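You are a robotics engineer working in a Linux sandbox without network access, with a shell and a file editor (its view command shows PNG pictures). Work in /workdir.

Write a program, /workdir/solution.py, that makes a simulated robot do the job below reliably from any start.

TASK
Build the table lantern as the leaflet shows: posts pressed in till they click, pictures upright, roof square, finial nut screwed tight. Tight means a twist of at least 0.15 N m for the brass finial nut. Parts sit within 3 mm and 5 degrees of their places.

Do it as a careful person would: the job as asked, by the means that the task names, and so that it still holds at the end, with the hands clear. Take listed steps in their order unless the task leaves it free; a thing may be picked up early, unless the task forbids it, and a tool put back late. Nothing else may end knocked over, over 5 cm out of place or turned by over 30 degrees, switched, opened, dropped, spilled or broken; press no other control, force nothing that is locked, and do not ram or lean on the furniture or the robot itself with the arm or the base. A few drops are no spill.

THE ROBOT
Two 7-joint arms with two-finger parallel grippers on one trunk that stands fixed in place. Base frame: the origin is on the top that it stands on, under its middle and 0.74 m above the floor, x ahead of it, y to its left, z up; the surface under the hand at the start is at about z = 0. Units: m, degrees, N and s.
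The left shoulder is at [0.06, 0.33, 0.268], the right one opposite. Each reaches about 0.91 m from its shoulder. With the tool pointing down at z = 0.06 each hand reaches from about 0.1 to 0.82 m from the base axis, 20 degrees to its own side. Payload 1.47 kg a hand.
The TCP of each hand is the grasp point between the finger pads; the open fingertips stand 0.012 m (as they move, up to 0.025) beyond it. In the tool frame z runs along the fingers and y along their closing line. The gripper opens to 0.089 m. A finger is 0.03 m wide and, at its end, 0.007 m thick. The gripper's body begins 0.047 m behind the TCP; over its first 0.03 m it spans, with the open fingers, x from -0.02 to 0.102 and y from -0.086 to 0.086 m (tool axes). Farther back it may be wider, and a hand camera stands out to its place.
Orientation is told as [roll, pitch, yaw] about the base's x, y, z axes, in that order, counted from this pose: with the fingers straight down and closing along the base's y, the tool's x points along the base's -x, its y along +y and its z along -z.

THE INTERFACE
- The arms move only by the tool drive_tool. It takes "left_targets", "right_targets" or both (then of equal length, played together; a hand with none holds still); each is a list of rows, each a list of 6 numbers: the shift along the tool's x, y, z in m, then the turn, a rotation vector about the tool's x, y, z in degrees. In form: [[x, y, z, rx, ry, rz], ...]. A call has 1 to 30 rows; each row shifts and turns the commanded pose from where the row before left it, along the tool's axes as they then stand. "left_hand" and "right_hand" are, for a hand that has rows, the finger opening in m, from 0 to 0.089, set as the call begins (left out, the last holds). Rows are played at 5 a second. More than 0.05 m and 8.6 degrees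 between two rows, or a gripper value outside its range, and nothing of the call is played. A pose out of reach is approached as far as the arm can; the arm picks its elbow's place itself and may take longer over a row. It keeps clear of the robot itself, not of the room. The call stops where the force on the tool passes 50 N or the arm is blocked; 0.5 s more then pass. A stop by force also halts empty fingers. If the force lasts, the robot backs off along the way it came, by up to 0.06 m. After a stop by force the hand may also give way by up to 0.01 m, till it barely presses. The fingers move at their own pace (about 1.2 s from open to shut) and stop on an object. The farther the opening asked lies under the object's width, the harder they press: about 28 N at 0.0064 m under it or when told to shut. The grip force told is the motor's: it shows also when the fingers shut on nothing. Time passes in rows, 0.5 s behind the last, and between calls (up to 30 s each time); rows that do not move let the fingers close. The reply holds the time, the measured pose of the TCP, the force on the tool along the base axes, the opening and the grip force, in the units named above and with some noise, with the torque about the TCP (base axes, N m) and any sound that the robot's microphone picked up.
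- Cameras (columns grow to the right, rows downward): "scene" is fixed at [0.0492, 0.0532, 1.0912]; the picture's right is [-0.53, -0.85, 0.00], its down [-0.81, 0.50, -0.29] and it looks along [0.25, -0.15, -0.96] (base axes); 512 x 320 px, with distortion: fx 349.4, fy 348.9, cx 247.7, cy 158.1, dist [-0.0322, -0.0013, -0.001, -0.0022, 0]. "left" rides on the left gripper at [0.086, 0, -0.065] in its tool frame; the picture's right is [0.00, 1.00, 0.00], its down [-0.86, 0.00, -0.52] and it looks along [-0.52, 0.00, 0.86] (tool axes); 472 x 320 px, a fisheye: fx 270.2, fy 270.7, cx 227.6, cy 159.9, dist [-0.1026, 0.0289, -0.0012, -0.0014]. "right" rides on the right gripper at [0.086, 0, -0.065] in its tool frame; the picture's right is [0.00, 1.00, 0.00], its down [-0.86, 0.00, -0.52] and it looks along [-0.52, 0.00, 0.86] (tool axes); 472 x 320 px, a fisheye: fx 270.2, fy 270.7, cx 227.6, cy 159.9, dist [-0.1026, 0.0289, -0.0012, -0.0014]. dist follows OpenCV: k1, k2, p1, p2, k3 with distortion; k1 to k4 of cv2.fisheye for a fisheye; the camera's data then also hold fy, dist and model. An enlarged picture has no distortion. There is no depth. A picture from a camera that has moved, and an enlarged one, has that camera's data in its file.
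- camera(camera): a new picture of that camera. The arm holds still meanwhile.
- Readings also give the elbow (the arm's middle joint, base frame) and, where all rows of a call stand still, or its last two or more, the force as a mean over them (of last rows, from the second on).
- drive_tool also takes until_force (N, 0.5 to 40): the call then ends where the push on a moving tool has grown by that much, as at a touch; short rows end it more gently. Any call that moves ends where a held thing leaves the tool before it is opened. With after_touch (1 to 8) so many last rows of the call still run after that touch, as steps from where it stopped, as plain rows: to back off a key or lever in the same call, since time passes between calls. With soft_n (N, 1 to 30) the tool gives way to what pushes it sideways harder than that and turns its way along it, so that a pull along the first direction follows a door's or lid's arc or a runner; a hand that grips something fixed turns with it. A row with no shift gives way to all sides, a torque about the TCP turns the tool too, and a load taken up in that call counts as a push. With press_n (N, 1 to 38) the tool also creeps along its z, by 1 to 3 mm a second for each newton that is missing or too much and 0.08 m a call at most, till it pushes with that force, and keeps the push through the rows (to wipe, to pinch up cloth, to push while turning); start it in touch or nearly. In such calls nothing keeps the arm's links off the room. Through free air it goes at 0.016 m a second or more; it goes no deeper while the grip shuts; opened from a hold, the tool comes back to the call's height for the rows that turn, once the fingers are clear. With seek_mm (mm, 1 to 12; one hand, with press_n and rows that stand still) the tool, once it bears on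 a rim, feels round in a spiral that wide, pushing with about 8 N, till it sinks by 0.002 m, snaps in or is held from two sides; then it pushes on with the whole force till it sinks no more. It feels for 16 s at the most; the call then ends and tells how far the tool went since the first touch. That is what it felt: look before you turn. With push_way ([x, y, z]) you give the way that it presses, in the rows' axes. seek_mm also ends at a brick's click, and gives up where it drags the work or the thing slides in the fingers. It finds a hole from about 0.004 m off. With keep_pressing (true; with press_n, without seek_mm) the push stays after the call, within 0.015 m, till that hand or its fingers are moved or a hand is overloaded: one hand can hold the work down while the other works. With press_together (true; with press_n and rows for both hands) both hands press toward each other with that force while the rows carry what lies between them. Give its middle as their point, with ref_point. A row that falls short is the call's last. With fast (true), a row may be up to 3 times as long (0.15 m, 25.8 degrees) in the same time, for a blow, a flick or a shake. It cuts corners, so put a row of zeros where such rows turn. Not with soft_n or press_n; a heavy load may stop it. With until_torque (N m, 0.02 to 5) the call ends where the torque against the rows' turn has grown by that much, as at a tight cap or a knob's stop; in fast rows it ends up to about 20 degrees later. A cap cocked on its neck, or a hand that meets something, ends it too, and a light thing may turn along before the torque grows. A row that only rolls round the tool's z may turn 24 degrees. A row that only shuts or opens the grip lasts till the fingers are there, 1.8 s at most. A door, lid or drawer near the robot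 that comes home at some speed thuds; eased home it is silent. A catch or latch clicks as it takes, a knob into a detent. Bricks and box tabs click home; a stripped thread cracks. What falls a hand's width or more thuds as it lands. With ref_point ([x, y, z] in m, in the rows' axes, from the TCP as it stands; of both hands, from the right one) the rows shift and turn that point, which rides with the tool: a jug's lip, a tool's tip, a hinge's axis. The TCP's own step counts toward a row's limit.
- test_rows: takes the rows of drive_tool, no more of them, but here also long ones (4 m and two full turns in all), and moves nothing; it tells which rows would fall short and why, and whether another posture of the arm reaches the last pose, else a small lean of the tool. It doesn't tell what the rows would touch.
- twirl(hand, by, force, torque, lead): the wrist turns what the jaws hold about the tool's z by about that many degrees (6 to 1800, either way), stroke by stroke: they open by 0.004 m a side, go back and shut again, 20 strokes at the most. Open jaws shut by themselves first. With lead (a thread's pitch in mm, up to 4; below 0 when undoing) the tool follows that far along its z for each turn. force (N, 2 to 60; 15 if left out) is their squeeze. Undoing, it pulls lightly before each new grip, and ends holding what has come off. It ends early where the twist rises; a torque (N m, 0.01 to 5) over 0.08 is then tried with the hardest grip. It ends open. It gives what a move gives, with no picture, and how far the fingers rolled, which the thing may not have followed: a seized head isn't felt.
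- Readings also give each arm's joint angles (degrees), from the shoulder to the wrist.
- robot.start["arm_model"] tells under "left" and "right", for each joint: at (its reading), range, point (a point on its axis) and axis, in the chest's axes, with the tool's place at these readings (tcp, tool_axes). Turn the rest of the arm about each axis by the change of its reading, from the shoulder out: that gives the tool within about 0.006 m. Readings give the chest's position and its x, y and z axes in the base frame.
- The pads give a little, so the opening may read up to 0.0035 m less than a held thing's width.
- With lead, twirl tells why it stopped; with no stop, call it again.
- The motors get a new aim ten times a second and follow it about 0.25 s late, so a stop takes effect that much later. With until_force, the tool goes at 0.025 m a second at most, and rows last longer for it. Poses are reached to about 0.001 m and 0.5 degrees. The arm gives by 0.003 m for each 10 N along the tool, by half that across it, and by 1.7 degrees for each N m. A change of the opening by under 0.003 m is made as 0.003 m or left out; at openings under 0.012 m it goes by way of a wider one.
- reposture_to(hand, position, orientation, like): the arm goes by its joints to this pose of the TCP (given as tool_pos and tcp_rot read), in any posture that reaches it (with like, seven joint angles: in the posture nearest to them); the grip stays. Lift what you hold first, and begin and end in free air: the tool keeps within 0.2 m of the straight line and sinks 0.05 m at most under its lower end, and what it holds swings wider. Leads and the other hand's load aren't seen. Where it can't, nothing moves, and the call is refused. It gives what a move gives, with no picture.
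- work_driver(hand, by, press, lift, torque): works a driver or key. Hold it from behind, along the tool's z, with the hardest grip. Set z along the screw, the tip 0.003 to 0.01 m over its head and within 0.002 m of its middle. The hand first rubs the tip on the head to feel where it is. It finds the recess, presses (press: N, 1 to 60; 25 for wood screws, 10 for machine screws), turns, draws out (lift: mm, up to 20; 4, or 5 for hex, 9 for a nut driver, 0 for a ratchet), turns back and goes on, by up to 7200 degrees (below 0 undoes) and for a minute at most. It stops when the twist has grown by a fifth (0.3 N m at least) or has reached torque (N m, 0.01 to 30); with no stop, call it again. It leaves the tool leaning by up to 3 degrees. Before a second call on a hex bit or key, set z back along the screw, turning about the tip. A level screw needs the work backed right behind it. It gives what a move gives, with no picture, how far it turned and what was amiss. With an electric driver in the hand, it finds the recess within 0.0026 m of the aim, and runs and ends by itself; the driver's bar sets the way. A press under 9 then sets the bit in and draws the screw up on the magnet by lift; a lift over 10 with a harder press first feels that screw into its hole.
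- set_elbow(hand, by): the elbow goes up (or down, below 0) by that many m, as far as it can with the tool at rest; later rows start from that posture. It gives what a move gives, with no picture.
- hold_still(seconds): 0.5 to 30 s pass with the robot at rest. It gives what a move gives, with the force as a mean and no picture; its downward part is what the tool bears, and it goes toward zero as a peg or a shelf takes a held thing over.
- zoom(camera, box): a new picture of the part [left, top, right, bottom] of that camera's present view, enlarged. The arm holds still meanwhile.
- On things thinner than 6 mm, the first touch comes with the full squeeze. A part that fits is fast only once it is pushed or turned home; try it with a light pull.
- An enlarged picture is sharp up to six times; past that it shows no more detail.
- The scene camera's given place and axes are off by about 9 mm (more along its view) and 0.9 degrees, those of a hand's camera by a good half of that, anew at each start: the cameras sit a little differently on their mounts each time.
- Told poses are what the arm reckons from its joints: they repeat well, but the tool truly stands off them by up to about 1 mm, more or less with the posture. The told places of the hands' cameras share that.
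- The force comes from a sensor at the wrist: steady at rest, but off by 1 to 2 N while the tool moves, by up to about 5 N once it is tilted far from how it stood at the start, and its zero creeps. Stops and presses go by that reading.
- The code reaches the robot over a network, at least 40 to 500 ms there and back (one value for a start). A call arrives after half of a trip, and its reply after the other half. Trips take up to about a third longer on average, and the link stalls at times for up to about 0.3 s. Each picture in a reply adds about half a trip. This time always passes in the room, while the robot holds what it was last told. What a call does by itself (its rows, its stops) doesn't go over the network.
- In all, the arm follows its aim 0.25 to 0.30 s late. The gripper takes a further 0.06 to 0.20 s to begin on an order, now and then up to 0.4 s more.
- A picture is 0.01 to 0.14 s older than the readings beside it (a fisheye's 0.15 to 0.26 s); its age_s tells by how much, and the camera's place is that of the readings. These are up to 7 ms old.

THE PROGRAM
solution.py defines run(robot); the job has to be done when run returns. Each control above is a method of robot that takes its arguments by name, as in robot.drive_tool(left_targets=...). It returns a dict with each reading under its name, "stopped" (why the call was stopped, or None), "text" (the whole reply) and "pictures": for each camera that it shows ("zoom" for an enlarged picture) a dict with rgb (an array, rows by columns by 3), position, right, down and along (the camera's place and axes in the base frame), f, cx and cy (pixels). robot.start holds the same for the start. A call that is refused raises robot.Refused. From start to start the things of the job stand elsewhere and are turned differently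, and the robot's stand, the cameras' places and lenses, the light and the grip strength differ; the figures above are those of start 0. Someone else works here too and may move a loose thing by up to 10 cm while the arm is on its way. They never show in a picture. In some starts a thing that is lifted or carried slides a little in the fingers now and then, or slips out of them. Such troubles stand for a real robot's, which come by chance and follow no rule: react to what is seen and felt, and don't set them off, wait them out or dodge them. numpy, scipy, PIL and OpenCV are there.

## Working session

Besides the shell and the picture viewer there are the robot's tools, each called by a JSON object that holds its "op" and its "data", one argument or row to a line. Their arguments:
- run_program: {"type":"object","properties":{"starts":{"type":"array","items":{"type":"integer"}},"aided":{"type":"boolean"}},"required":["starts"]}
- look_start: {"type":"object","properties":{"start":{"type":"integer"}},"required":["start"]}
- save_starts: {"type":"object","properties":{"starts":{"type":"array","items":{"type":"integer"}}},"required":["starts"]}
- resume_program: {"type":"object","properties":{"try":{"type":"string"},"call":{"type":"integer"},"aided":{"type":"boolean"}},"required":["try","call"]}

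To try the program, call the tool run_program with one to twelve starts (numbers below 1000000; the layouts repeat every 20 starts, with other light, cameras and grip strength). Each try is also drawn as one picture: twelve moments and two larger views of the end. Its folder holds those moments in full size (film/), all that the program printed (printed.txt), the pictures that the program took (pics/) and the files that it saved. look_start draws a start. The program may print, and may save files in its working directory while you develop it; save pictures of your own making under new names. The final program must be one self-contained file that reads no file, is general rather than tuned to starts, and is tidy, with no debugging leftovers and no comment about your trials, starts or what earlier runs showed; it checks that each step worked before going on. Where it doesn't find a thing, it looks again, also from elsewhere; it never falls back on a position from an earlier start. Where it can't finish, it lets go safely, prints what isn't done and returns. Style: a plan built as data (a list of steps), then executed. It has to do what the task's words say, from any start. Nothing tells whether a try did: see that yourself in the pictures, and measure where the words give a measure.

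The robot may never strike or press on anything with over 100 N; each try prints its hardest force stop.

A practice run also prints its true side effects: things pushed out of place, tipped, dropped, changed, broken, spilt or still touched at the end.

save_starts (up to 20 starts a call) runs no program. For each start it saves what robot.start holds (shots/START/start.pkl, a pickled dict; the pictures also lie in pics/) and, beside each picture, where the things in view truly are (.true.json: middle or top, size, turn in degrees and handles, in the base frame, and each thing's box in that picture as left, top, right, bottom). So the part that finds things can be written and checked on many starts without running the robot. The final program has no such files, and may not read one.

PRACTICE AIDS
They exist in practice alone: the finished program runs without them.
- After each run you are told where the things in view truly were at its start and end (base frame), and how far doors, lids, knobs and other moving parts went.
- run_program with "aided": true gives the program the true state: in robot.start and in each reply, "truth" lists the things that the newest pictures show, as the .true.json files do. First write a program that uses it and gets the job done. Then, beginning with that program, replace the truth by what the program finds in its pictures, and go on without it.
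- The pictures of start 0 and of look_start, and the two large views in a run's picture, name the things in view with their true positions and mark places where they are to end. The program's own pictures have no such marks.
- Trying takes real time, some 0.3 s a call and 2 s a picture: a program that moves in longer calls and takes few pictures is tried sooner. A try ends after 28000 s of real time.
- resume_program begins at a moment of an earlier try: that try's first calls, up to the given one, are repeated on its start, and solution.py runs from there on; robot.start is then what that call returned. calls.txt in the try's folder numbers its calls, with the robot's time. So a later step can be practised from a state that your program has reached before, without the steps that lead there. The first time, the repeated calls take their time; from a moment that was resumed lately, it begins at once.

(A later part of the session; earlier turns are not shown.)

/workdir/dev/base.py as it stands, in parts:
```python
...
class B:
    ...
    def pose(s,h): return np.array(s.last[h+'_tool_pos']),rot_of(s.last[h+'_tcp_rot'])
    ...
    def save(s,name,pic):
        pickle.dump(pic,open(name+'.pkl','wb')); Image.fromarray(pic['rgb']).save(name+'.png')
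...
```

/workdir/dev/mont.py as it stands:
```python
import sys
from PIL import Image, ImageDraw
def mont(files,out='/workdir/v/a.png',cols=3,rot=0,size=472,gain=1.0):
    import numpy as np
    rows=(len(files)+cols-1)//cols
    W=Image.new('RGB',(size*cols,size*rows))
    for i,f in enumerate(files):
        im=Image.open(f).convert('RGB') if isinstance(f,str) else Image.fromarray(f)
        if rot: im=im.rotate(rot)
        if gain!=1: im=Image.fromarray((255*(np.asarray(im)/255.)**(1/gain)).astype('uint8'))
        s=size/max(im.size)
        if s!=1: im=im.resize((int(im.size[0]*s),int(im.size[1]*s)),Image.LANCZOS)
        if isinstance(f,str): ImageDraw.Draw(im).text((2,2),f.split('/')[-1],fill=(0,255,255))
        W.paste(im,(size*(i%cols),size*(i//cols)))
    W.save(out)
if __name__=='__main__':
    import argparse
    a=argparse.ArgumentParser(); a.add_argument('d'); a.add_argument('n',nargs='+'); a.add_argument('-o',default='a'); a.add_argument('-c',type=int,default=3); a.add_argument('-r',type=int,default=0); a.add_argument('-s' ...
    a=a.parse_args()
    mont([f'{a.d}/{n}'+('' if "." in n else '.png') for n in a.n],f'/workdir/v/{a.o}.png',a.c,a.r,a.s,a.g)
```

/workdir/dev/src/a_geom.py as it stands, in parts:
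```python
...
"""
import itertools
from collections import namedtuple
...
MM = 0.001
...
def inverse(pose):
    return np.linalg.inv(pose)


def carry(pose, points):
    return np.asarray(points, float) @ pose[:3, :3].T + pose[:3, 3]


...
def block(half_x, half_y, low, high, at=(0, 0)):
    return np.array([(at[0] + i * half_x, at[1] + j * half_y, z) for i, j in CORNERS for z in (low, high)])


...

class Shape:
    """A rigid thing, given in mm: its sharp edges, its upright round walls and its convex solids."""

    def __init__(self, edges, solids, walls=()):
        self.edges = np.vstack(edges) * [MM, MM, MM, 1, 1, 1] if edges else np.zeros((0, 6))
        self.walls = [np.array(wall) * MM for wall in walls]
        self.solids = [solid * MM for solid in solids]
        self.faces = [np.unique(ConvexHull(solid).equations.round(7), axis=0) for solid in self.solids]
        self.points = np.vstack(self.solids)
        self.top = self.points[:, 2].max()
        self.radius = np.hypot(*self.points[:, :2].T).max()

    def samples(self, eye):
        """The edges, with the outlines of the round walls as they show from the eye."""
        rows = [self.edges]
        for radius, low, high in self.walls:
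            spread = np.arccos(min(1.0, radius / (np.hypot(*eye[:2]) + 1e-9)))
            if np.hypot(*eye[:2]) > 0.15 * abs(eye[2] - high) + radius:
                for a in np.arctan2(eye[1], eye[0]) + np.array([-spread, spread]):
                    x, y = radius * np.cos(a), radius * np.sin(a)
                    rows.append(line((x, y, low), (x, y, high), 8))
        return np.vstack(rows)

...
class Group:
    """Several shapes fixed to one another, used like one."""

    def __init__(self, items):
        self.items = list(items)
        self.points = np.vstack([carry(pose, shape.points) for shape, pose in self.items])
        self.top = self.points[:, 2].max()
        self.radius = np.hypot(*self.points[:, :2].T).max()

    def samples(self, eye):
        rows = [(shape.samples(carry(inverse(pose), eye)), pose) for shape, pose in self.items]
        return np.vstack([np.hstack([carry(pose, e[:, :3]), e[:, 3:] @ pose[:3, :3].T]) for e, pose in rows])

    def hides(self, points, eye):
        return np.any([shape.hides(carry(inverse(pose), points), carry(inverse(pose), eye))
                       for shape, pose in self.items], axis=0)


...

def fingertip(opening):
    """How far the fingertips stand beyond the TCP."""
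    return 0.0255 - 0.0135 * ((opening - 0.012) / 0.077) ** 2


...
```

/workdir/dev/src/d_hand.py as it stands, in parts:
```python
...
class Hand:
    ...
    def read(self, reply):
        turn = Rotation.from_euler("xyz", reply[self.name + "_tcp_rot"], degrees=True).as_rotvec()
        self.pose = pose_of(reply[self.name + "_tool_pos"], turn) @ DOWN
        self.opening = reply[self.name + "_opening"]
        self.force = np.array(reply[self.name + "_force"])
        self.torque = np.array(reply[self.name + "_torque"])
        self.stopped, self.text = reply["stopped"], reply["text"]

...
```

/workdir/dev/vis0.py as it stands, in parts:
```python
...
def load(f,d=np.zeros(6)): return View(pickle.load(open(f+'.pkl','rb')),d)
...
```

View /workdir/start0/pics/000_scene.png

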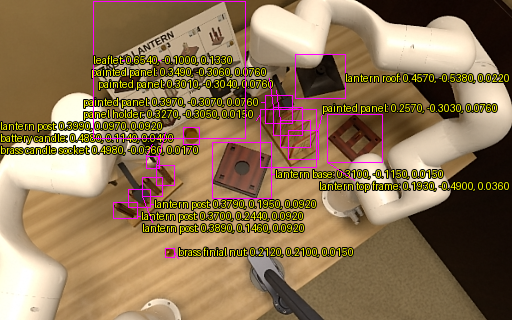

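```bash
cd /workdir && ls runs/008_start0 runs/008_start0/pics | head -80; cut -c1-260 runs/008_start0/printed.txt | tail -70; python3 -c "
import json
d=json.load(open('shots/0/pics/000_scene.true.json'))
print(d.keys())
for t in d['things']: print(t)
"
```

```text
runs/008_start0:
calls.txt
film
film.png
fits
log.pkl
pics
printed.txt
solution.py

runs/008_start0/pics:
000_left.json
000_left.png
000_right.json
000_right.png
000_scene.json
000_scene.png
004_zoom.json
004_zoom.png
006_zoom.json
006_zoom.png
009_zoom.json
009_zoom.png
011_zoom.json
011_zoom.png
016_zoom.json
016_zoom.png
018_zoom.json
018_zoom.png
021_zoom.json
021_zoom.png
023_zoom.json
023_zoom.png
027_zoom.json
027_zoom.png
034_zoom.json
034_zoom.png
035_zoom.json
035_zoom.png
045_zoom.json
045_zoom.png
053_zoom.json
053_zoom.png
054_zoom.json
054_zoom.png
063_zoom.json
063_zoom.png
071_zoom.json
071_zoom.png
072_zoom.json
072_zoom.png
080_zoom.json
080_zoom.png
083_zoom.json
083_zoom.png
090_zoom.json
090_zoom.png
091_zoom.json
091_zoom.png
100_zoom.json
100_zoom.png
103_zoom.json
103_zoom.png
110_zoom.json
110_zoom.png
111_zoom.json
111_zoom.png
119_zoom.json
119_zoom.png
121_zoom.json
121_zoom.png
128_zoom.json
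128_zoom.png
129_zoom.json
129_zoom.png
137_zoom.json
137_zoom.png
  touch [0.7 0.4 1.9 | [ 0.  -0.1] yaw 0.02]
  #59 146s drive l 10 {'press_n': 30, 'seek_mm': 3} p=[382.1, -126.1, 149.0] r=[0.5, -0.1, 37.0] F=[-0.3, 3.1, 7.5] T=[0.36, 0.01, 0.03] o=17.9 g=27.9  the left tool went since the first touch: [0.0004, -0.0021, -0.0026]
  pressed [1.2 1.1 -0.9 | [-0.5  0.1] yaw -0.68]
  #60 147s hold_ l 0 {'seconds': 0.5} p=[382.0, -126.2, 149.0] r=[0.5, -0.1, 37.0] F=[-0.4, 3.2, 7.4] T=[0.32, 0.01, 0.03] o=17.9 g=27.9  
  #61 149s drive l 2 {'left_hand': 0.035} p=[381.8, -126.1, 149.2] r=[0.5, -0.1, 37.0] F=[0.1, 0.1, 0.0] T=[-0.02, 0.02, 0.02] o=35.1 g=0.0  
  #62 151s drive l 7  p=[380.2, -126.5, 244.8] r=[-0.1, 0.2, 37.5] F=[0.3, 0.5, -0.1] T=[-0.09, 0.05, 0.0] o=35.1 g=0.1  
    fit18 POST pic63 [381.9 -124.1 18.4 | [0. 0.] yaw -142.70] d=[0.2 0.5 2.4] [ 0.   0.  -0.4] score 0.79 n 114
  #64 156s drive l 18 {'left_hand': 0.04} p=[378.7, 195.4, 246.0] r=[0.1, -0.2, 101.1] F=[0.2, 0.1, -0.1] T=[-0.02, 0.03, 0.0] o=40.2 g=0.0  
    fit19 POST pic65 [380.0 196.4 8.0 | [0. 0.] yaw -78.94] d=[-1.2  1.2  0. ] [0.  0.  0.1] score 0.76 n 95
  #66 158s drive l 3  p=[379.9, 197.5, 205.2] r=[0.1, -0.2, 101.1] F=[0.1, 0.2, 0.2] T=[-0.03, 0.02, 0.01] o=40.2 g=0.1  
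  #67 161s drive l 4 {'until_force': 6} p=[379.4, 196.6, 142.3] r=[0.1, -0.2, 101.1] F=[-0.1, 0.3, -0.1] T=[-0.05, -0.02, 0.01] o=40.2 g=0.1  
  #68 163s drive l 2 {'left_hand': 0.0} p=[379.6, 196.4, 142.4] r=[0.1, -0.2, 101.1] F=[-0.1, 0.4, -0.2] T=[-0.07, -0.02, 0.01] o=17.9 g=28.1  
   load [ 1.e-01 -4.e-01  4.e-01  1.e+03] open 0.0179
  #69 165s drive l 5  p=[379.9, 196.0, 172.3] r=[0.0, -0.1, 101.1] F=[0.2, 0.4, -0.2] T=[-0.06, 0.03, -0.01] o=17.9 g=28.3  
  #70 170s drive l 22  p=[321.2, -44.5, 210.5] r=[-0.1, -0.1, 37.8] F=[0.0, -0.1, -0.5] T=[0.02, 0.0, 0.0] o=17.9 g=27.9  
    fit20 POST pic71 [321.5 -45.4 75.8 | [ 0.18 -1.05] yaw -142.20] d=[-2.2  0.5 -0.4] [ 0.1 -1.1  0. ] score 0.88 n 75
    fit21 BASE pic72 [312.3 -115.2 0.0 | [0. 0.] yaw -52.11] d=[0.9 0.2 0. ] [0.  0.  0.2] score 0.84 n 122
  #73 173s drive l 4  p=[321.4, -45.2, 168.3] r=[-0.1, -0.1, 37.8] F=[0.1, -0.1, 0.1] T=[0.01, 0.02, 0.0] o=17.9 g=27.9  
  above [-0.3 0.6 17.9 | [0.1 0.1] yaw -0.09]
  #74 174s drive l 7 {'until_force': 5} p=[322.0, -45.8, 164.1] r=[-0.1, -0.1, 37.8] F=[0.3, 0.2, -0.1] T=[-0.03, 0.04, 0.0] o=17.9 g=27.9 stopped in row 4 (left hand): the force on the tool changed by as much as was asked; the commanded pose now lies on the r
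  touch [-0.4 1.4 13.7 | [0.1 0.1] yaw -0.09]
  #75 192s drive l 10 {'press_n': 30, 'seek_mm': 3} p=[323.6, -46.0, 149.2] r=[0.7, -0.3, 36.7] F=[-2.8, 3.7, 9.4] T=[0.37, 0.31, 0.04] o=17.9 g=27.8  the left tool went since the first touch: [0.0022, -0.0003, -0.0022]
  pressed [-2.0 0.7 -1.2 | [-0.7  0.3] yaw -1.18]
  #76 194s hold_ l 0 {'seconds': 0.5} p=[323.7, -46.0, 149.2] r=[0.7, -0.3, 36.7] F=[-2.7, 3.6, 9.3] T=[0.39, 0.32, 0.03] o=17.9 g=27.9  
  #77 196s drive l 2 {'left_hand': 0.035} p=[323.4, -45.6, 149.4] r=[0.8, -0.3, 36.7] F=[0.2, 0.3, 0.0] T=[-0.06, 0.03, 0.01] o=35.1 g=0.0  
  #78 198s drive l 7  p=[322.3, -44.8, 245.7] r=[-0.1, 0.0, 37.7] F=[0.2, 0.1, 0.1] T=[-0.02, 0.03, 0.01] o=35.1 g=0.1  
    fit22 POST pic79 [321.5 -44.3 17.3 | [0. 0.] yaw -142.44] d=[-0.8 -0.2  1.3] [ 0.   0.  -0.3] score 0.83 n 113
  #80 203s drive l 17 {'left_hand': 0.04} p=[386.1, 147.2, 241.0] r=[-0.1, 0.6, 102.0] F=[0.1, 0.0, 0.3] T=[0.01, 0.02, 0.03] o=40.2 g=0.0  
    fit23 POST pic81 [390.2 147.3 8.0 | [0. 0.] yaw -78.87] d=[-1.   1.4  0. ] [0.  0.  0.1] score 0.77 n 96
  #82 205s drive l 2  p=[390.0, 147.2, 204.5] r=[0.0, -0.2, 101.2] F=[-0.4, -0.3, -0.2] T=[0.03, -0.06, 0.01] o=40.2 g=0.0  
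  #83 208s drive l 4 {'until_force': 6} p=[389.9, 147.6, 142.0] r=[-0.1, -0.2, 101.2] F=[-0.1, -0.3, 0.3] T=[0.05, -0.02, 0.01] o=40.2 g=0.0  
  #84 210s drive l 2 {'left_hand': 0.0} p=[389.9, 147.6, 142.1] r=[-0.1, -0.2, 101.2] F=[-0.3, -0.2, 0.2] T=[0.04, -0.03, 0.01] o=17.9 g=28.0  
   load [ 4.e-01 -3.e-01  1.e-01  1.e+03] open 0.0179
  #85 212s drive l 5  p=[389.7, 147.5, 172.2] r=[-0.1, -0.1, 101.2] F=[-0.5, 0.2, -0.2] T=[-0.05, -0.08, 0.0] o=17.9 g=28.0  
  #86 217s drive l 22  p=[241.1, -104.8, 210.1] r=[-0.3, 0.3, 37.6] F=[-0.1, 0.0, -0.4] T=[-0.01, 0.0, 0.01] o=17.9 g=27.7  
    fit24 POST pic87 [240.6 -106.6 76.1 | [ 0.22 -1.16] yaw -142.40] d=[-1.6  0.6  0.1] [-0.1 -0.9  0. ] score 0.79 n 82
    fit25 BASE pic88 [311.8 -114.4 0.0 | [0. 0.] yaw -52.14] d=[-1.  0.  0.] [ 0.  0. -0.] score 0.96 n 97
  #89 220s drive l 4  p=[240.7, -104.8, 168.8] r=[-0.2, -0.1, 37.6] F=[0.1, 0.0, -0.3] T=[-0.01, 0.02, 0.01] o=17.9 g=27.6  
  above [0.4 -0.7 18.7 | [0.2 0.1] yaw -0.26]
  #90 222s drive l 7 {'until_force': 5} p=[241.1, -105.0, 151.6] r=[-0.2, -0.1, 37.6] F=[-0.3, -0.1, 0.6] T=[-0.04, -0.06, 0.01] o=17.9 g=27.3 stopped in row 7 (left hand): the force on the tool changed by as much as was asked; the commanded pose now lies on t
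  touch [0.2 -0.3 1.5 | [0.2 0.1] yaw -0.26]
  #91 239s drive l 10 {'press_n': 30, 'seek_mm': 3} p=[244.0, -104.9, 149.0] r=[0.1, 0.1, 36.7] F=[-1.4, 1.5, 9.3] T=[0.19, 0.16, 0.0] o=17.9 g=27.9  the left tool went since the first touch: [0.0024, 0.0007, -0.0024]
  pressed [-1.7 0.7 -1.1 | [-0.1 -0.1] yaw -1.16]
  #92 240s hold_ l 0 {'seconds': 0.5} p=[244.0, -105.0, 149.0] r=[0.0, 0.1, 36.7] F=[-1.4, 1.5, 9.1] T=[0.19, 0.17, 0.01] o=17.9 g=28.3  
  #93 242s drive l 2 {'left_hand': 0.035} p=[243.8, -104.9, 149.2] r=[0.0, 0.1, 36.8] F=[-0.1, -0.1, 0.4] T=[0.01, -0.01, 0.01] o=35.1 g=0.1  
  #94 244s drive l 7  p=[244.1, -103.7, 243.4] r=[0.0, 0.1, 37.7] F=[-0.1, 0.1, 0.1] T=[-0.04, -0.01, 0.01] o=35.1 g=0.1  
    fit26 POST pic95 [241.6 -106.3 19.3 | [0. 0.] yaw -143.45] d=[0.4 0.6 3.3] [ 0.   0.  -1.3] score 0.80 n 113
  #96 249s drive l 17 {'left_hand': 0.04} p=[398.6, 96.5, 245.3] r=[-0.1, 0.0, 100.9] F=[0.1, -0.1, 0.0] T=[0.0, 0.02, 0.01] o=40.2 g=0.1  
    fit27 POST pic97 [400.0 98.2 8.0 | [0. 0.] yaw -78.78] d=[-1.   1.2  0. ] [0.  0.  0.2] score 0.81 n 113
  #98 251s drive l 3  p=[399.7, 98.1, 205.4] r=[0.0, -0.1, 101.4] F=[0.0, 0.1, 0.1] T=[-0.02, 0.0, 0.01] o=40.2 g=0.1  
  #99 254s drive l 4 {'until_force': 6} p=[399.7, 98.0, 141.9] r=[-0.1, -0.1, 101.4] F=[0.0, -0.2, 0.0] T=[0.02, 0.01, 0.02] o=40.2 g=0.1  
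  #100 256s drive l 2 {'left_hand': 0.0} p=[399.6, 98.3, 141.8] r=[-0.1, -0.1, 101.4] F=[-0.1, -0.2, 0.0] T=[0.02, 0.04, 0.01] o=17.9 g=27.6  
   load [ 2.e-01 -4.e-01 -2.e-01  1.e+03] open 0.0179
  #101 258s drive l 5  p=[399.3, 98.2, 172.2] r=[-0.1, -0.1, 101.4] F=[0.2, 0.2, -0.1] T=[-0.04, 0.04, 0.01] o=17.9 g=23.8  
  #102 263s drive l 22  p=[302.5, -183.7, 210.4] r=[-0.2, 0.1, 37.7] F=[-0.1, 0.0, -0.2] T=[-0.01, -0.02, 0.0] o=17.9 g=28.0  
    fit28 POST pic103 [296.8 -188.9 75.1 | [-0.12 -1.73] yaw -142.30] d=[ 3.5  0.9 -1.6] [-0.3 -1.6  0. ] score 0.53 n 83
    fit29 BASE pic104 [311.7 -114.6 0.0 | [0. 0.] yaw -52.29] d=[ 0.1 -0.2  0. ] [ 0.   0.  -0.2] score 0.74 n 82
  #105 266s drive l 4  p=[302.4, -186.1, 176.8] r=[-0.3, 0.0, 37.7] F=[-0.7, 2.5, 12.4] T=[0.23, 0.08, 0.01] o=17.9 g=28.0  
  above [1.3 1.6 27.0 | [ 0.3 -0. ] yaw -0.01]
  #106 267s drive l 11 {'until_force': 5} p=[302.5, -185.7, 176.8] r=[-0.2, 0.1, 37.7] F=[0.0, 0.3, -0.4] T=[-0.04, 0.0, 0.0] o=17.9 g=28.2 stopped in row 3 (left hand): the force on the tool changed by as much as was asked; the commanded pose now lies on the 
  touch [1.2 1.1 27.0 | [ 0.2 -0.1] yaw -0.01]
  #107 284s drive l 10 {'press_n': 30, 'seek_mm': 3} p=[304.2, -182.8, 173.8] r=[-0.8, 0.2, 36.3] F=[-0.1, -0.2, 7.5] T=[-0.14, 0.04, 0.01] o=17.9 g=28.1  the left tool went since the first touch: [0.0018, 0.0026, -0.002]
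  pressed [-1.7 1.2 24.0 | [ 0.8 -0.2] yaw -1.41]
  #108 285s hold_ l 0 {'seconds': 0.5} p=[304.2, -182.8, 173.8] r=[-0.8, 0.2, 36.3] F=[-0.1, -0.3, 7.3] T=[-0.13, 0.02, 0.01] o=17.9 g=27.1  
  #109 287s drive l 2 {'left_hand': 0.035} p=[304.2, -182.5, 173.8] r=[-0.7, 0.2, 36.3] F=[-0.4, 0.1, 0.2] T=[-0.01, -0.05, 0.01] o=35.1 g=0.0  
  #110 290s drive l 8  p=[303.0, -181.8, 268.1] r=[-0.1, -0.1, 37.3] F=[-0.1, -0.3, 0.2] T=[0.03, -0.01, 0.01] o=35.1 g=0.1  
    fit30 POST pic111 [304.5 -184.9 16.1 | [0. 0.] yaw -139.88] d=[-1.4  1.2  0.1] [0.  0.  2.4] score 0.30 n 113
  #112 297s drive l 30  p=[277.7, 419.9, 358.8] r=[0.0, 0.1, 51.8] F=[0.0, 0.0, 0.1] T=[0.0, -0.01, 0.01] o=35.1 g=0.0  
cpu 11
..........
dict_keys(['time_s', 'things'])
{'name': 'lantern base', 'centre': [0.31, -0.115, 0.015], 'size': [0.15, 0.15, 0.03], 'yaw': -53.0, 'tilt': 0, 'foot_top_z': [0.0, 0.03], 'box': [212, 142, 271, 198]}
{'name': 'painted panel', 'centre': [0.257, -0.303, 0.076], 'size': [0.089, 0.004, 0.139], 'yaw': -92.0, 'tilt': 2, 'foot_top_z': [0.006, 0.145], 'box': [288, 130, 318, 159]}
{'name': 'painted panel', 'centre': [0.301, -0.304, 0.076], 'size': [0.089, 0.004, 0.139], 'yaw': -92.0, 'tilt': 2, 'foot_top_z': [0.006, 0.145], 'box': [280, 120, 310, 147]}
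{'name': 'painted panel', 'centre': [0.349, -0.306, 0.076], 'size': [0.089, 0.004, 0.139], 'yaw': -92.0, 'tilt': 2, 'foot_top_z': [0.006, 0.145], 'box': [273, 107, 302, 135]}
{'name': 'painted panel', 'centre': [0.397, -0.307, 0.076], 'size': [0.089, 0.004, 0.139], 'yaw': -92.0, 'tilt': 2, 'foot_top_z': [0.006, 0.145], 'box': [265, 95, 292, 123]}
{'name': 'brass candle socket', 'centre': [0.498, -0.036, 0.017], 'size': [0.046, 0.046, 0.034], 'yaw': 4.0, 'tilt': 0, 'foot_top_z': [0.0, 0.034], 'box': [183, 127, 199, 144]}
{'name': 'battery candle', 'centre': [0.488, 0.114, 0.04], 'size': [0.037, 0.037, 0.08], 'yaw': -23.0, 'tilt': 0, 'foot_top_z': [0.0, 0.08], 'box': [146, 156, 159, 168]}
{'name': 'lantern top frame', 'centre': [0.193, -0.49, 0.036], 'size': [0.128, 0.128, 0.072], 'yaw': -171.0, 'tilt': 0, 'foot_top_z': [0.0, 0.072], 'box': [327, 114, 382, 162]}
{'name': 'lantern roof', 'centre': [0.457, -0.538, 0.022], 'size': [0.15, 0.15, 0.044], 'yaw': -109.0, 'tilt': 0, 'foot_top_z': [0.0, 0.044], 'box': [295, 54, 345, 98]}
{'name': 'lantern post', 'centre': [0.37, 0.244, 0.092], 'size': [0.018, 0.018, 0.167], 'yaw': -79.0, 'tilt': 0, 'foot_top_z': [0.008, 0.175], 'box': [113, 202, 137, 218]}
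{'name': 'lantern post', 'centre': [0.379, 0.195, 0.092], 'size': [0.018, 0.018, 0.167], 'yaw': -79.0, 'tilt': 0, 'foot_top_z': [0.008, 0.175], 'box': [128, 189, 150, 207]}
{'name': 'lantern post', 'centre': [0.389, 0.146, 0.092], 'size': [0.018, 0.018, 0.167], 'yaw': -79.0, 'tilt': 0, 'foot_top_z': [0.008, 0.175], 'box': [142, 177, 162, 196]}
{'name': 'lantern post', 'centre': [0.399, 0.097, 0.092], 'size': [0.018, 0.018, 0.167], 'yaw': -79.0, 'tilt': 0, 'foot_top_z': [0.008, 0.175], 'box': [156, 165, 174, 185]}
{'name': 'brass finial nut', 'centre': [0.212, 0.21, 0.015], 'size': [0.026, 0.026, 0.03], 'yaw': -138.0, 'tilt': 0, 'foot_top_z': [0.0, 0.03], 'box': [165, 248, 174, 257]}
{'name': 'panel holder', 'centre': [0.327, -0.305, 0.015], 'size': [0.1, 0.19, 0.03], 'yaw': -92.0, 'tilt': 0, 'foot_top_z': [0.0, 0.03], 'box': [260, 109, 316, 167]}
{'name': 'leaflet', 'centre': [0.654, -0.1, 0.133], 'size': [0.42, 0.193, 0.265], 'yaw': -90.0, 'tilt': 0, 'foot_top_z': [0.0, 0.265], 'box': [93, 1, 245, 138]}
```

```bash
cd /workdir && cat > dev/lay.py <<'EOF'
import json,glob,numpy as np
def things(s):
    out={}
    for f in glob.glob(f'/workdir/shots/{s}/pics/*.true.json'):
        for t in json.load(open(f))['things']: out[(t['name'],tuple(t['centre']))]=t
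    return list(out.values())
if __name__=='__main__':
  for s in range(20):
    T=things(s); L=np.array([.06,.33]); R=np.array([.06,-.33])
    def d(n,S): 
        v=[np.hypot(*(np.array(t['centre'][:2])-S)) for t in T if t['name']==n]
        return f"{min(v):.2f}-{max(v):.2f}" if len(v)>1 else f"{v[0]:.2f}" if v else '  - '
    b=[t for t in T if t['name']=='lantern base']
    print(s,'base',b[0]['centre'][:2] if b else None,'L',d('lantern base',L),'R',d('lantern base',R),'| post L',d('lantern post',L),'R',d('lantern post',R),'| pan R',d('painted panel',R),'| fr',d('lantern top frame',R),'roof',d('lantern roof',R),'| so',d('brass candle socket',L),d('brass candle socket',R),'ca',d('battery candle',L),d('battery candle',R),'nut',d('brass finial nut',L),d('brass finial nut',R))
EOF
python3 dev/lay.py; python3 -c "
import pickle,numpy as np
s=pickle.load(open('shots/0/start.pkl','rb'))
print(s.keys())
for k,v in s['arm_model']['left'].items(): print(k,v)
"
```

```text
0 base [0.31, -0.115] L 0.51 R 0.33 | post L 0.32-0.41 R 0.55-0.65 | pan R 0.20-0.34 | fr 0.21 roof 0.45 | so 0.57 0.53 ca 0.48 0.62 nut 0.19 0.56
1 base [0.414, -0.15] L 0.60 R 0.40 | post L 0.37-0.42 R 0.49-0.62 | pan R 0.18-0.32 | fr 0.36 roof 0.52 | so 0.58 0.21 ca 0.54 0.57 nut 0.42 0.26
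2 base [0.343, -0.06] L 0.48 R 0.39 | post L 0.37-0.48 R 0.63-0.69 | pan R 0.18-0.31 | fr 0.22 roof 0.52 | so 0.16 0.51 ca 0.65 0.41 nut 0.37 0.80
3 base [0.284, -0.016] L 0.41 R 0.39 | post L 0.44-0.46 R 0.61-0.74 | pan R 0.21-0.33 | fr 0.26 roof 0.55 | so 0.34 0.62 ca 0.24 0.71 nut 0.21 0.46
4 base [0.221, -0.143] L 0.50 R 0.25 | post L 0.30-0.41 R 0.53-0.62 | pan R 0.22-0.36 | fr 0.30 roof 0.57 | so 0.48 0.48 ca 0.21 0.50 nut 0.56 0.51
5 base [0.257, -0.114] L 0.49 R 0.29 | post L 0.28-0.43 R 0.47-0.53 | pan R 0.30-0.44 | fr 0.18 roof 0.43 | so 0.53 0.51 ca 0.29 0.70 nut 0.41 0.67
6 base [0.271, -0.053] L 0.44 R 0.35 | post L 0.38-0.44 R 0.56-0.68 | pan R 0.15-0.28 | fr 0.29 roof 0.50 | so 0.46 0.74 ca 0.34 0.48 nut 0.26 0.59
7 base [0.19, -0.06] L 0.41 R 0.30 | post L 0.31-0.36 R 0.50-0.64 | pan R 0.15-0.28 | fr 0.23 roof 0.40 | so 0.12 0.57 ca 0.25 0.55 nut 0.50 0.49
8 base [0.324, -0.195] L 0.59 R 0.30 | post L 0.38-0.44 R 0.42-0.56 | pan R 0.20-0.34 | fr 0.15 roof 0.46 | so 0.39 0.28 ca 0.35 0.36 nut 0.45 0.23
9 base [0.256, -0.13] L 0.50 R 0.28 | post L 0.41-0.50 R 0.51-0.61 | pan R 0.23-0.37 | fr 0.23 roof 0.55 | so 0.35 0.67 ca 0.57 0.41 nut 0.33 0.42
10 base [0.301, -0.116] L 0.51 R 0.32 | post L 0.44-0.53 R 0.46-0.56 | pan R 0.16-0.29 | fr 0.22 roof 0.46 | so 0.68 0.42 ca 0.60 0.44 nut 0.38 0.42
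11 base [0.386, -0.054] L 0.50 R 0.43 | post L 0.35-0.42 R 0.57-0.68 | pan R 0.26-0.36 | fr 0.17 roof 0.60 | so 0.27 0.57 ca 0.29 0.47 nut 0.21 0.49
12 base [0.273, -0.189] L 0.56 R 0.26 | post L 0.46-0.56 R 0.47-0.57 | pan R 0.21-0.33 | fr 0.24 roof 0.44 | so 0.35 0.32 ca 0.32 0.54 nut 0.42 0.36
13 base [0.226, -0.057] L 0.42 R 0.32 | post L 0.36-0.43 R 0.48-0.61 | pan R 0.17-0.31 | fr 0.23 roof 0.51 | so 0.24 0.67 ca 0.54 0.45 nut 0.30 0.43
14 base [0.452, -0.005] L 0.52 R 0.51 | post L 0.27-0.33 R 0.53-0.67 | pan R 0.28-0.38 | fr 0.16 roof 0.53 | so 0.43 0.36 ca 0.44 0.67 nut 0.24 0.74
15 base [0.256, -0.096] L 0.47 R 0.31 | post L 0.38-0.40 R 0.49-0.64 | pan R 0.16-0.30 | fr 0.22 roof 0.48 | so 0.31 0.42 ca 0.66 0.41 nut 0.18 0.56
16 base [0.333, -0.142] L 0.55 R 0.33 | post L 0.29-0.41 R 0.55-0.63 | pan R 0.28-0.42 | fr 0.28 roof 0.50 | so 0.56 0.50 ca 0.48 0.71 nut 0.52 0.56
17 base [0.242, -0.244] L 0.60 R 0.20 | post L 0.47-0.57 R 0.49-0.57 | pan R 0.23-0.36 | fr 0.17 roof 0.48 | so 0.47 0.34 ca 0.38 0.40 nut 0.61 0.38
18 base [0.321, -0.126] L 0.53 R 0.33 | post L 0.33-0.43 R 0.54-0.64 | pan R 0.22-0.36 | fr 0.23 roof 0.52 | so 0.47 0.72 ca 0.36 0.37 nut 0.31 0.49
19 base [0.361, -0.116] L 0.54 R 0.37 | post L 0.38-0.44 R 0.54-0.67 | pan R 0.14-0.28 | fr 0.25 roof 0.46 | so 0.39 0.30 ca 0.29 0.54 nut 0.36 0.50
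dict_keys(['stopped', 'text', 'clock', 'left_tool_pos', 'left_tcp_rot', 'left_force', 'left_torque', 'left_opening', 'left_gripper_force', 'left_joint angles', 'left_elbow', 'right_tool_pos', 'right_tcp_rot', 'right_force', 'right_torque', 'right_opening', 'right_gripper_force', 'right_joint angles', 'right_elbow', 'chest position', 'chest axes', 'pictures', 'arm_model'])
at [61.01, -25.23, -22.6, 117.93, -9.34, 85.53, -138.74]
range [[-175.0, 175.0], [-116.0, 118.0], [-175.0, 175.0], [-3.0, 181.0], [-175.0, 175.0], [-95.0, 178.0], [-175.0, 175.0]]
point [[0.06, 0.33, 0.0], [0.06, 0.33, 0.0], [-0.0005, 0.4393, 0.2651], [0.0384, 0.4107, 0.2857], [0.3084, 0.192, 0.336], [0.3084, 0.192, 0.336], [0.3657, 0.1417, 0.2391]]
axis [[0.0, 0.0, -1.0], [0.8747, 0.4846, 0.0], [0.2066, -0.3729, -0.9046], [0.6391, 0.7515, -0.1638], [-0.7514, 0.6555, 0.0759], [0.6573, 0.7536, -0.0021], [-0.0002, 0.0029, 1.0]]
slides [False, False, False, False, False, False, False]
tcp [0.3658, 0.1413, 0.0893]
tool_axes [[-1.0, -0.0028, -0.0001], [-0.0028, 1.0, -0.0029], [0.0002, -0.0029, -1.0]]
```

```bash
cd /workdir && python3 - <<'EOF'
import sys; sys.path.insert(0,'dev')
from mont import mont
from PIL import Image
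fs=[f'shots/{s}/pics/000_{c}.png' for s in (1,4,8,11) for c in ('left','right','scene')]
W=Image.new('RGB',(472*2+512,320*4))
for i,f in enumerate(fs): W.paste(Image.open(f),(472*(i%3),320*(i//3)))
W.save('v/a.png')
EOF
```

```text
(no output)
```

View /workdir/v/a.png

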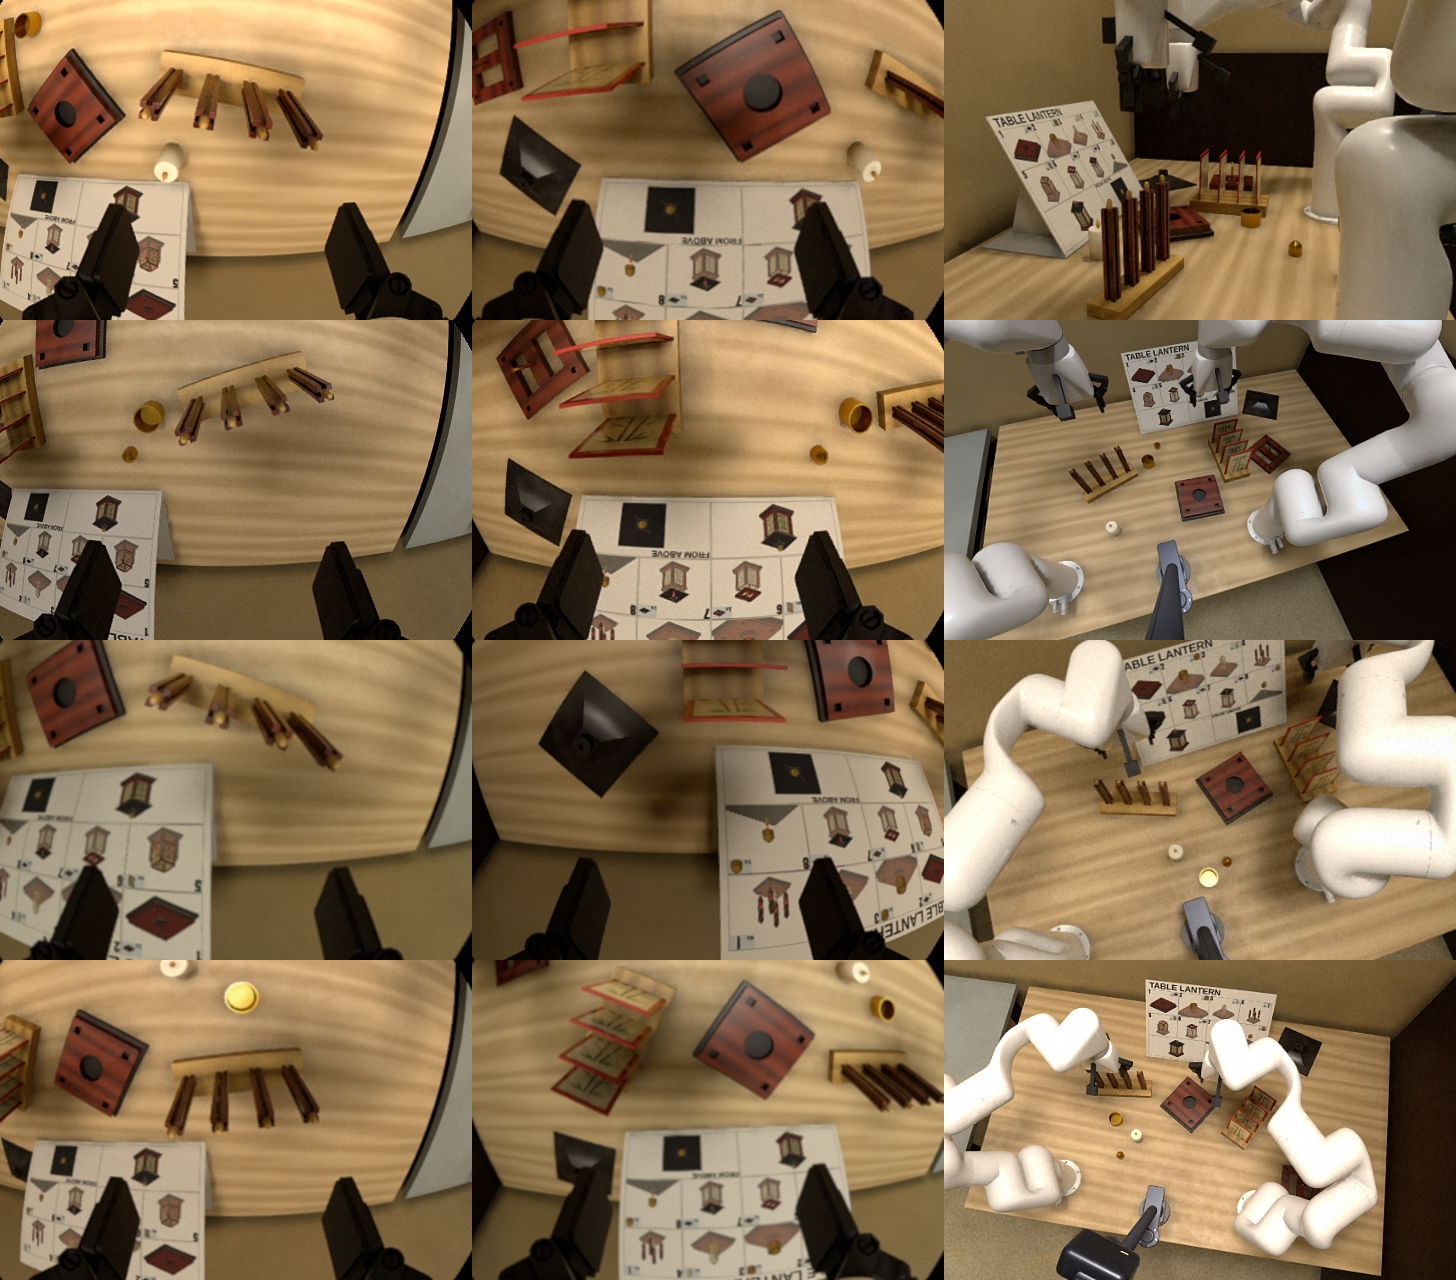

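```bash
cd /workdir && grep -h -i "test\|short\|reach" runs/00[3-7]*/printed.txt | cut -c1-420 | head -12; grep -n "test_rows" dev/*.py | head; python3 - <<'EOF'
import sys; sys.path.insert(0,'dev')
from lay import things
for s in range(20):
    T=things(s)
    print(s,[(t['centre'],t['size'],t['yaw']) for t in T if t['name']=='leaflet'], sorted(set(t['name'] for t in T)-{'leaflet','lantern base','painted panel','lantern post','brass candle socket','battery candle','lantern top frame','lantern roof','brass finial nut','panel holder'}))
EOF
head -20 runs/008_start0/calls.txt; grep -n "^  #5[5-9]" runs/008_start0/printed.txt | cut -c1-700
```

```text
{'stopped': None, 'text': 'every row is in reach', 'every row is in reach': '', 'pictures': {}}
right hand would fall short: row 1 (row 1: the arm would meet the robot's body; short by 0.0 m and 62.0 degrees; another posture of the arm reaches the last pose)
0 [([0.654, -0.1, 0.133], [0.42, 0.193, 0.265], -90.0)] []
1 [] ['post holder']
2 [([0.654, -0.05, 0.133], [0.42, 0.193, 0.265], -90.0)] []
3 [([0.654, 0.0, 0.133], [0.42, 0.193, 0.265], -90.0)] ['post holder']
4 [([0.651, -0.205, 0.133], [0.42, 0.193, 0.265], -90.0)] []
5 [] ['post holder']
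6 [([0.623, -0.06, 0.133], [0.42, 0.193, 0.265], -93.0)] ['post holder']
7 [([0.653, -0.089, 0.133], [0.42, 0.193, 0.265], -89.0)] ['post holder']
8 [] ['post holder']
9 [([0.654, -0.1, 0.133], [0.42, 0.193, 0.265], -90.0)] ['post holder']
10 [] ['post holder']
11 [] ['post holder']
12 [([0.617, -0.205, 0.133], [0.42, 0.193, 0.265], -88.0)] ['post holder']
13 [] ['post holder']
14 [([0.654, 0.0, 0.133], [0.42, 0.193, 0.265], -90.0)] []
15 [] ['post holder']
16 [] ['post holder']
17 [([0.631, -0.184, 0.133], [0.42, 0.193, 0.265], -89.0)] ['post holder']
18 [([0.598, -0.145, 0.133], [0.42, 0.193, 0.265], -92.0)] ['post holder']
19 [([0.614, -0.04, 0.133], [0.42, 0.193, 0.265], -85.0)] ['post holder']
1 3.3 s drive_tool
2 6.0 s drive_tool
3 6.2 s zoom
4 9.9 s drive_tool
5 10.1 s zoom
6 14.2 s drive_tool
7 14.4 s zoom
8 18.4 s drive_tool
9 18.7 s zoom
10 24.2 s drive_tool
11 29.7 s drive_tool
12 29.9 s zoom
13 33.9 s drive_tool
14 34.1 s zoom
15 37.9 s drive_tool
16 38.1 s zoom
17 41.9 s drive_tool
18 42.1 s zoom
19 49.4 s drive_tool
20 51.7 s drive_tool
64:  #57 126s drive l 4  p=[381.1, -123.3, 167.8] r=[0.0, 0.1, 37.7] F=[0.0, 0.2, -0.2] T=[-0.04, 0.0, 0.0] o=17.9 g=27.5  
66:  #58 128s drive l 7 {'until_force': 5} p=[381.7, -124.1, 151.8] r=[0.0, 0.1, 37.7] F=[-0.4, 0.4, 0.8] T=[-0.05, -0.07, 0.0] o=17.9 g=27.7 stopped in row 7 (left hand): the force on the tool changed by as much as was asked; the commanded pose now lies on the row's line, as far along as the tool got stopped in row 7 (left hand): the force on the tool changed by as much as was asked; the commanded pose now lies on the row's line, as far along as the tool got
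68:  #59 146s drive l 10 {'press_n': 30, 'seek_mm': 3} p=[382.1, -126.1, 149.0] r=[0.5, -0.1, 37.0] F=[-0.3, 3.1, 7.5] T=[0.36, 0.01, 0.03] o=17.9 g=27.9  the left tool went since the first touch: [0.0004, -0.0021, -0.0026]
```

```bash
cd /workdir && python3 - <<'EOF'
import re
p='dev/src/a_geom.py'; s=open(p).read()
s=s.replace('''class Shape:
    """A rigid thing, given in mm: its sharp edges, its upright round walls and its convex solids."""
''','''def skin_of(solid, spacing=6 * MM):
    """Points spread over the surface of a convex solid."""
    points = []
    for corners in solid[ConvexHull(solid).simplices]:
        count = int(np.ceil(np.linalg.norm(corners - np.roll(corners, 1, axis=0), axis=1).max() / spacing))
        shares = np.array([(i, j, count - i - j) for i in range(count + 1) for j in range(count + 1 - i)])
        points.append(shares @ corners / count)
    points = np.vstack(points)
    return points[np.unique((points / spacing * 2).round(), axis=0, return_index=True)[1]]


class Shape:
    """A rigid thing, given in mm: its sharp edges, its upright round walls and its convex solids."""
''')
s=s.replace('''    def samples(self, eye):
        """The edges, with''','''    @functools.cached_property
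    def skin(self):
        return np.vstack([skin_of(solid) for solid in self.solids])

    def samples(self, eye):
        """The edges, with''')
s=s.replace('import itertools','import functools\nimport itertools')
s=s.replace('''    """Several shapes fixed to one another, used like one."""

    def __init__(self, items):
        self.items = list(items)
''','''    """Several shapes fixed to one another, used like one. Only edges within the `levels` count."""

    def __init__(self, items, levels=(-1, 1)):
        self.items, self.levels = list(items), levels
''')
s=s.replace('''        return np.vstack([np.hstack([carry(pose, e[:, :3]), e[:, 3:] @ pose[:3, :3].T]) for e, pose in rows])
''','''        edges = np.vstack([np.hstack([carry(pose, e[:, :3]), e[:, 3:] @ pose[:3, :3].T]) for e, pose in rows])
        return edges[(edges[:, 2] >= self.levels[0]) & (edges[:, 2] <= self.levels[1])]
''')
s=s.replace('''    def samples(self, eye):
        rows = [(shape.samples''','''    @property
    def skin(self):
        return np.vstack([carry(pose, shape.skin) for shape, pose in self.items])

    def samples(self, eye):
        rows = [(shape.samples''')
s=s.replace('''

def fingertip(opening):''','''LEAFLET = Shape([], [np.vstack([block(97, 210, 0, 2), block(2, 210, 263, 265, (55, 0))])])


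def fingertip(opening):''')
s+='''def room_for(tool, opening, points):
    """How far the points stay from the gripper, and from all the space behind it."""
    half, tip = opening / 2, fingertip(opening)
    boxes = [(-0.016, 0.016, half + 0.009, tip), (-0.016, 0.016, half + 0.019, tip - 0.025),
             (-0.02, 0.02, half + 0.036, tip - 0.048), (-0.037, 0.037, min(half + 0.05, 0.087), -0.04),
             (0, 0.108, 0.03, -0.047), (-0.057, 0.05, 0.055, -0.08)]
    x, y, z = carry(inverse(tool), points).T
    return min(np.linalg.norm(np.maximum([np.maximum(back - x, x - front), np.abs(y) - side, z - end], 0), axis=0).min()
               for back, front, side, end in boxes)


'''
open(p,'w').write(s)
EOF
tail -32 dev/src/a_geom.py | head -24; sed -n '56,60p' runs/008_start0/calls.txt; python3 dev/mont.py runs/008_start0/fits 11.jpg 12.jpg 13.jpg 14.jpg 15.jpg 16.jpg -c 3 -s 472
```

```text
POST_HOLDER = Shape([outline(100, 30, 22, 16)], [block(100, 30, 0, 22)])
PANEL_HOLDER = Shape([outline(50, 95, 30, 16)], [block(50, 95, 0, 30)])
LEAFLET = Shape([], [np.vstack([block(97, 210, 0, 2), block(2, 210, 263, 265, (55, 0))])])


def fingertip(opening):
    """How far the fingertips stand beyond the TCP."""
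    return 0.0255 - 0.0135 * ((opening - 0.012) / 0.077) ** 2


def finger_shape(opening):
    """The fingers in the tool's frame, a little swollen, for telling what they hide."""
    gap, tip = opening / 2 / MM, fingertip(opening) / MM
    solids = []
    for side in (-1, 1):
        solids.append(block(17, 5, tip - 44, tip + 2, (0, side * (gap + 4))))
        solids.append(block(14, 9, tip - 50, tip - 2, (0, side * (gap + 9))))
        solids.append(block(19, 45, -60, tip - 38, (0, side * (gap + 41))))
    return Shape([], solids)


def room_for(tool, opening, points):
    """How far the points stay from the gripper, and from all the space behind it."""
    half, tip = opening / 2, fingertip(opening)
56 124.5 s zoom
57 126.3 s drive_tool
58 128.4 s drive_tool
59 145.8 s drive_tool
60 147.0 s hold_still
```

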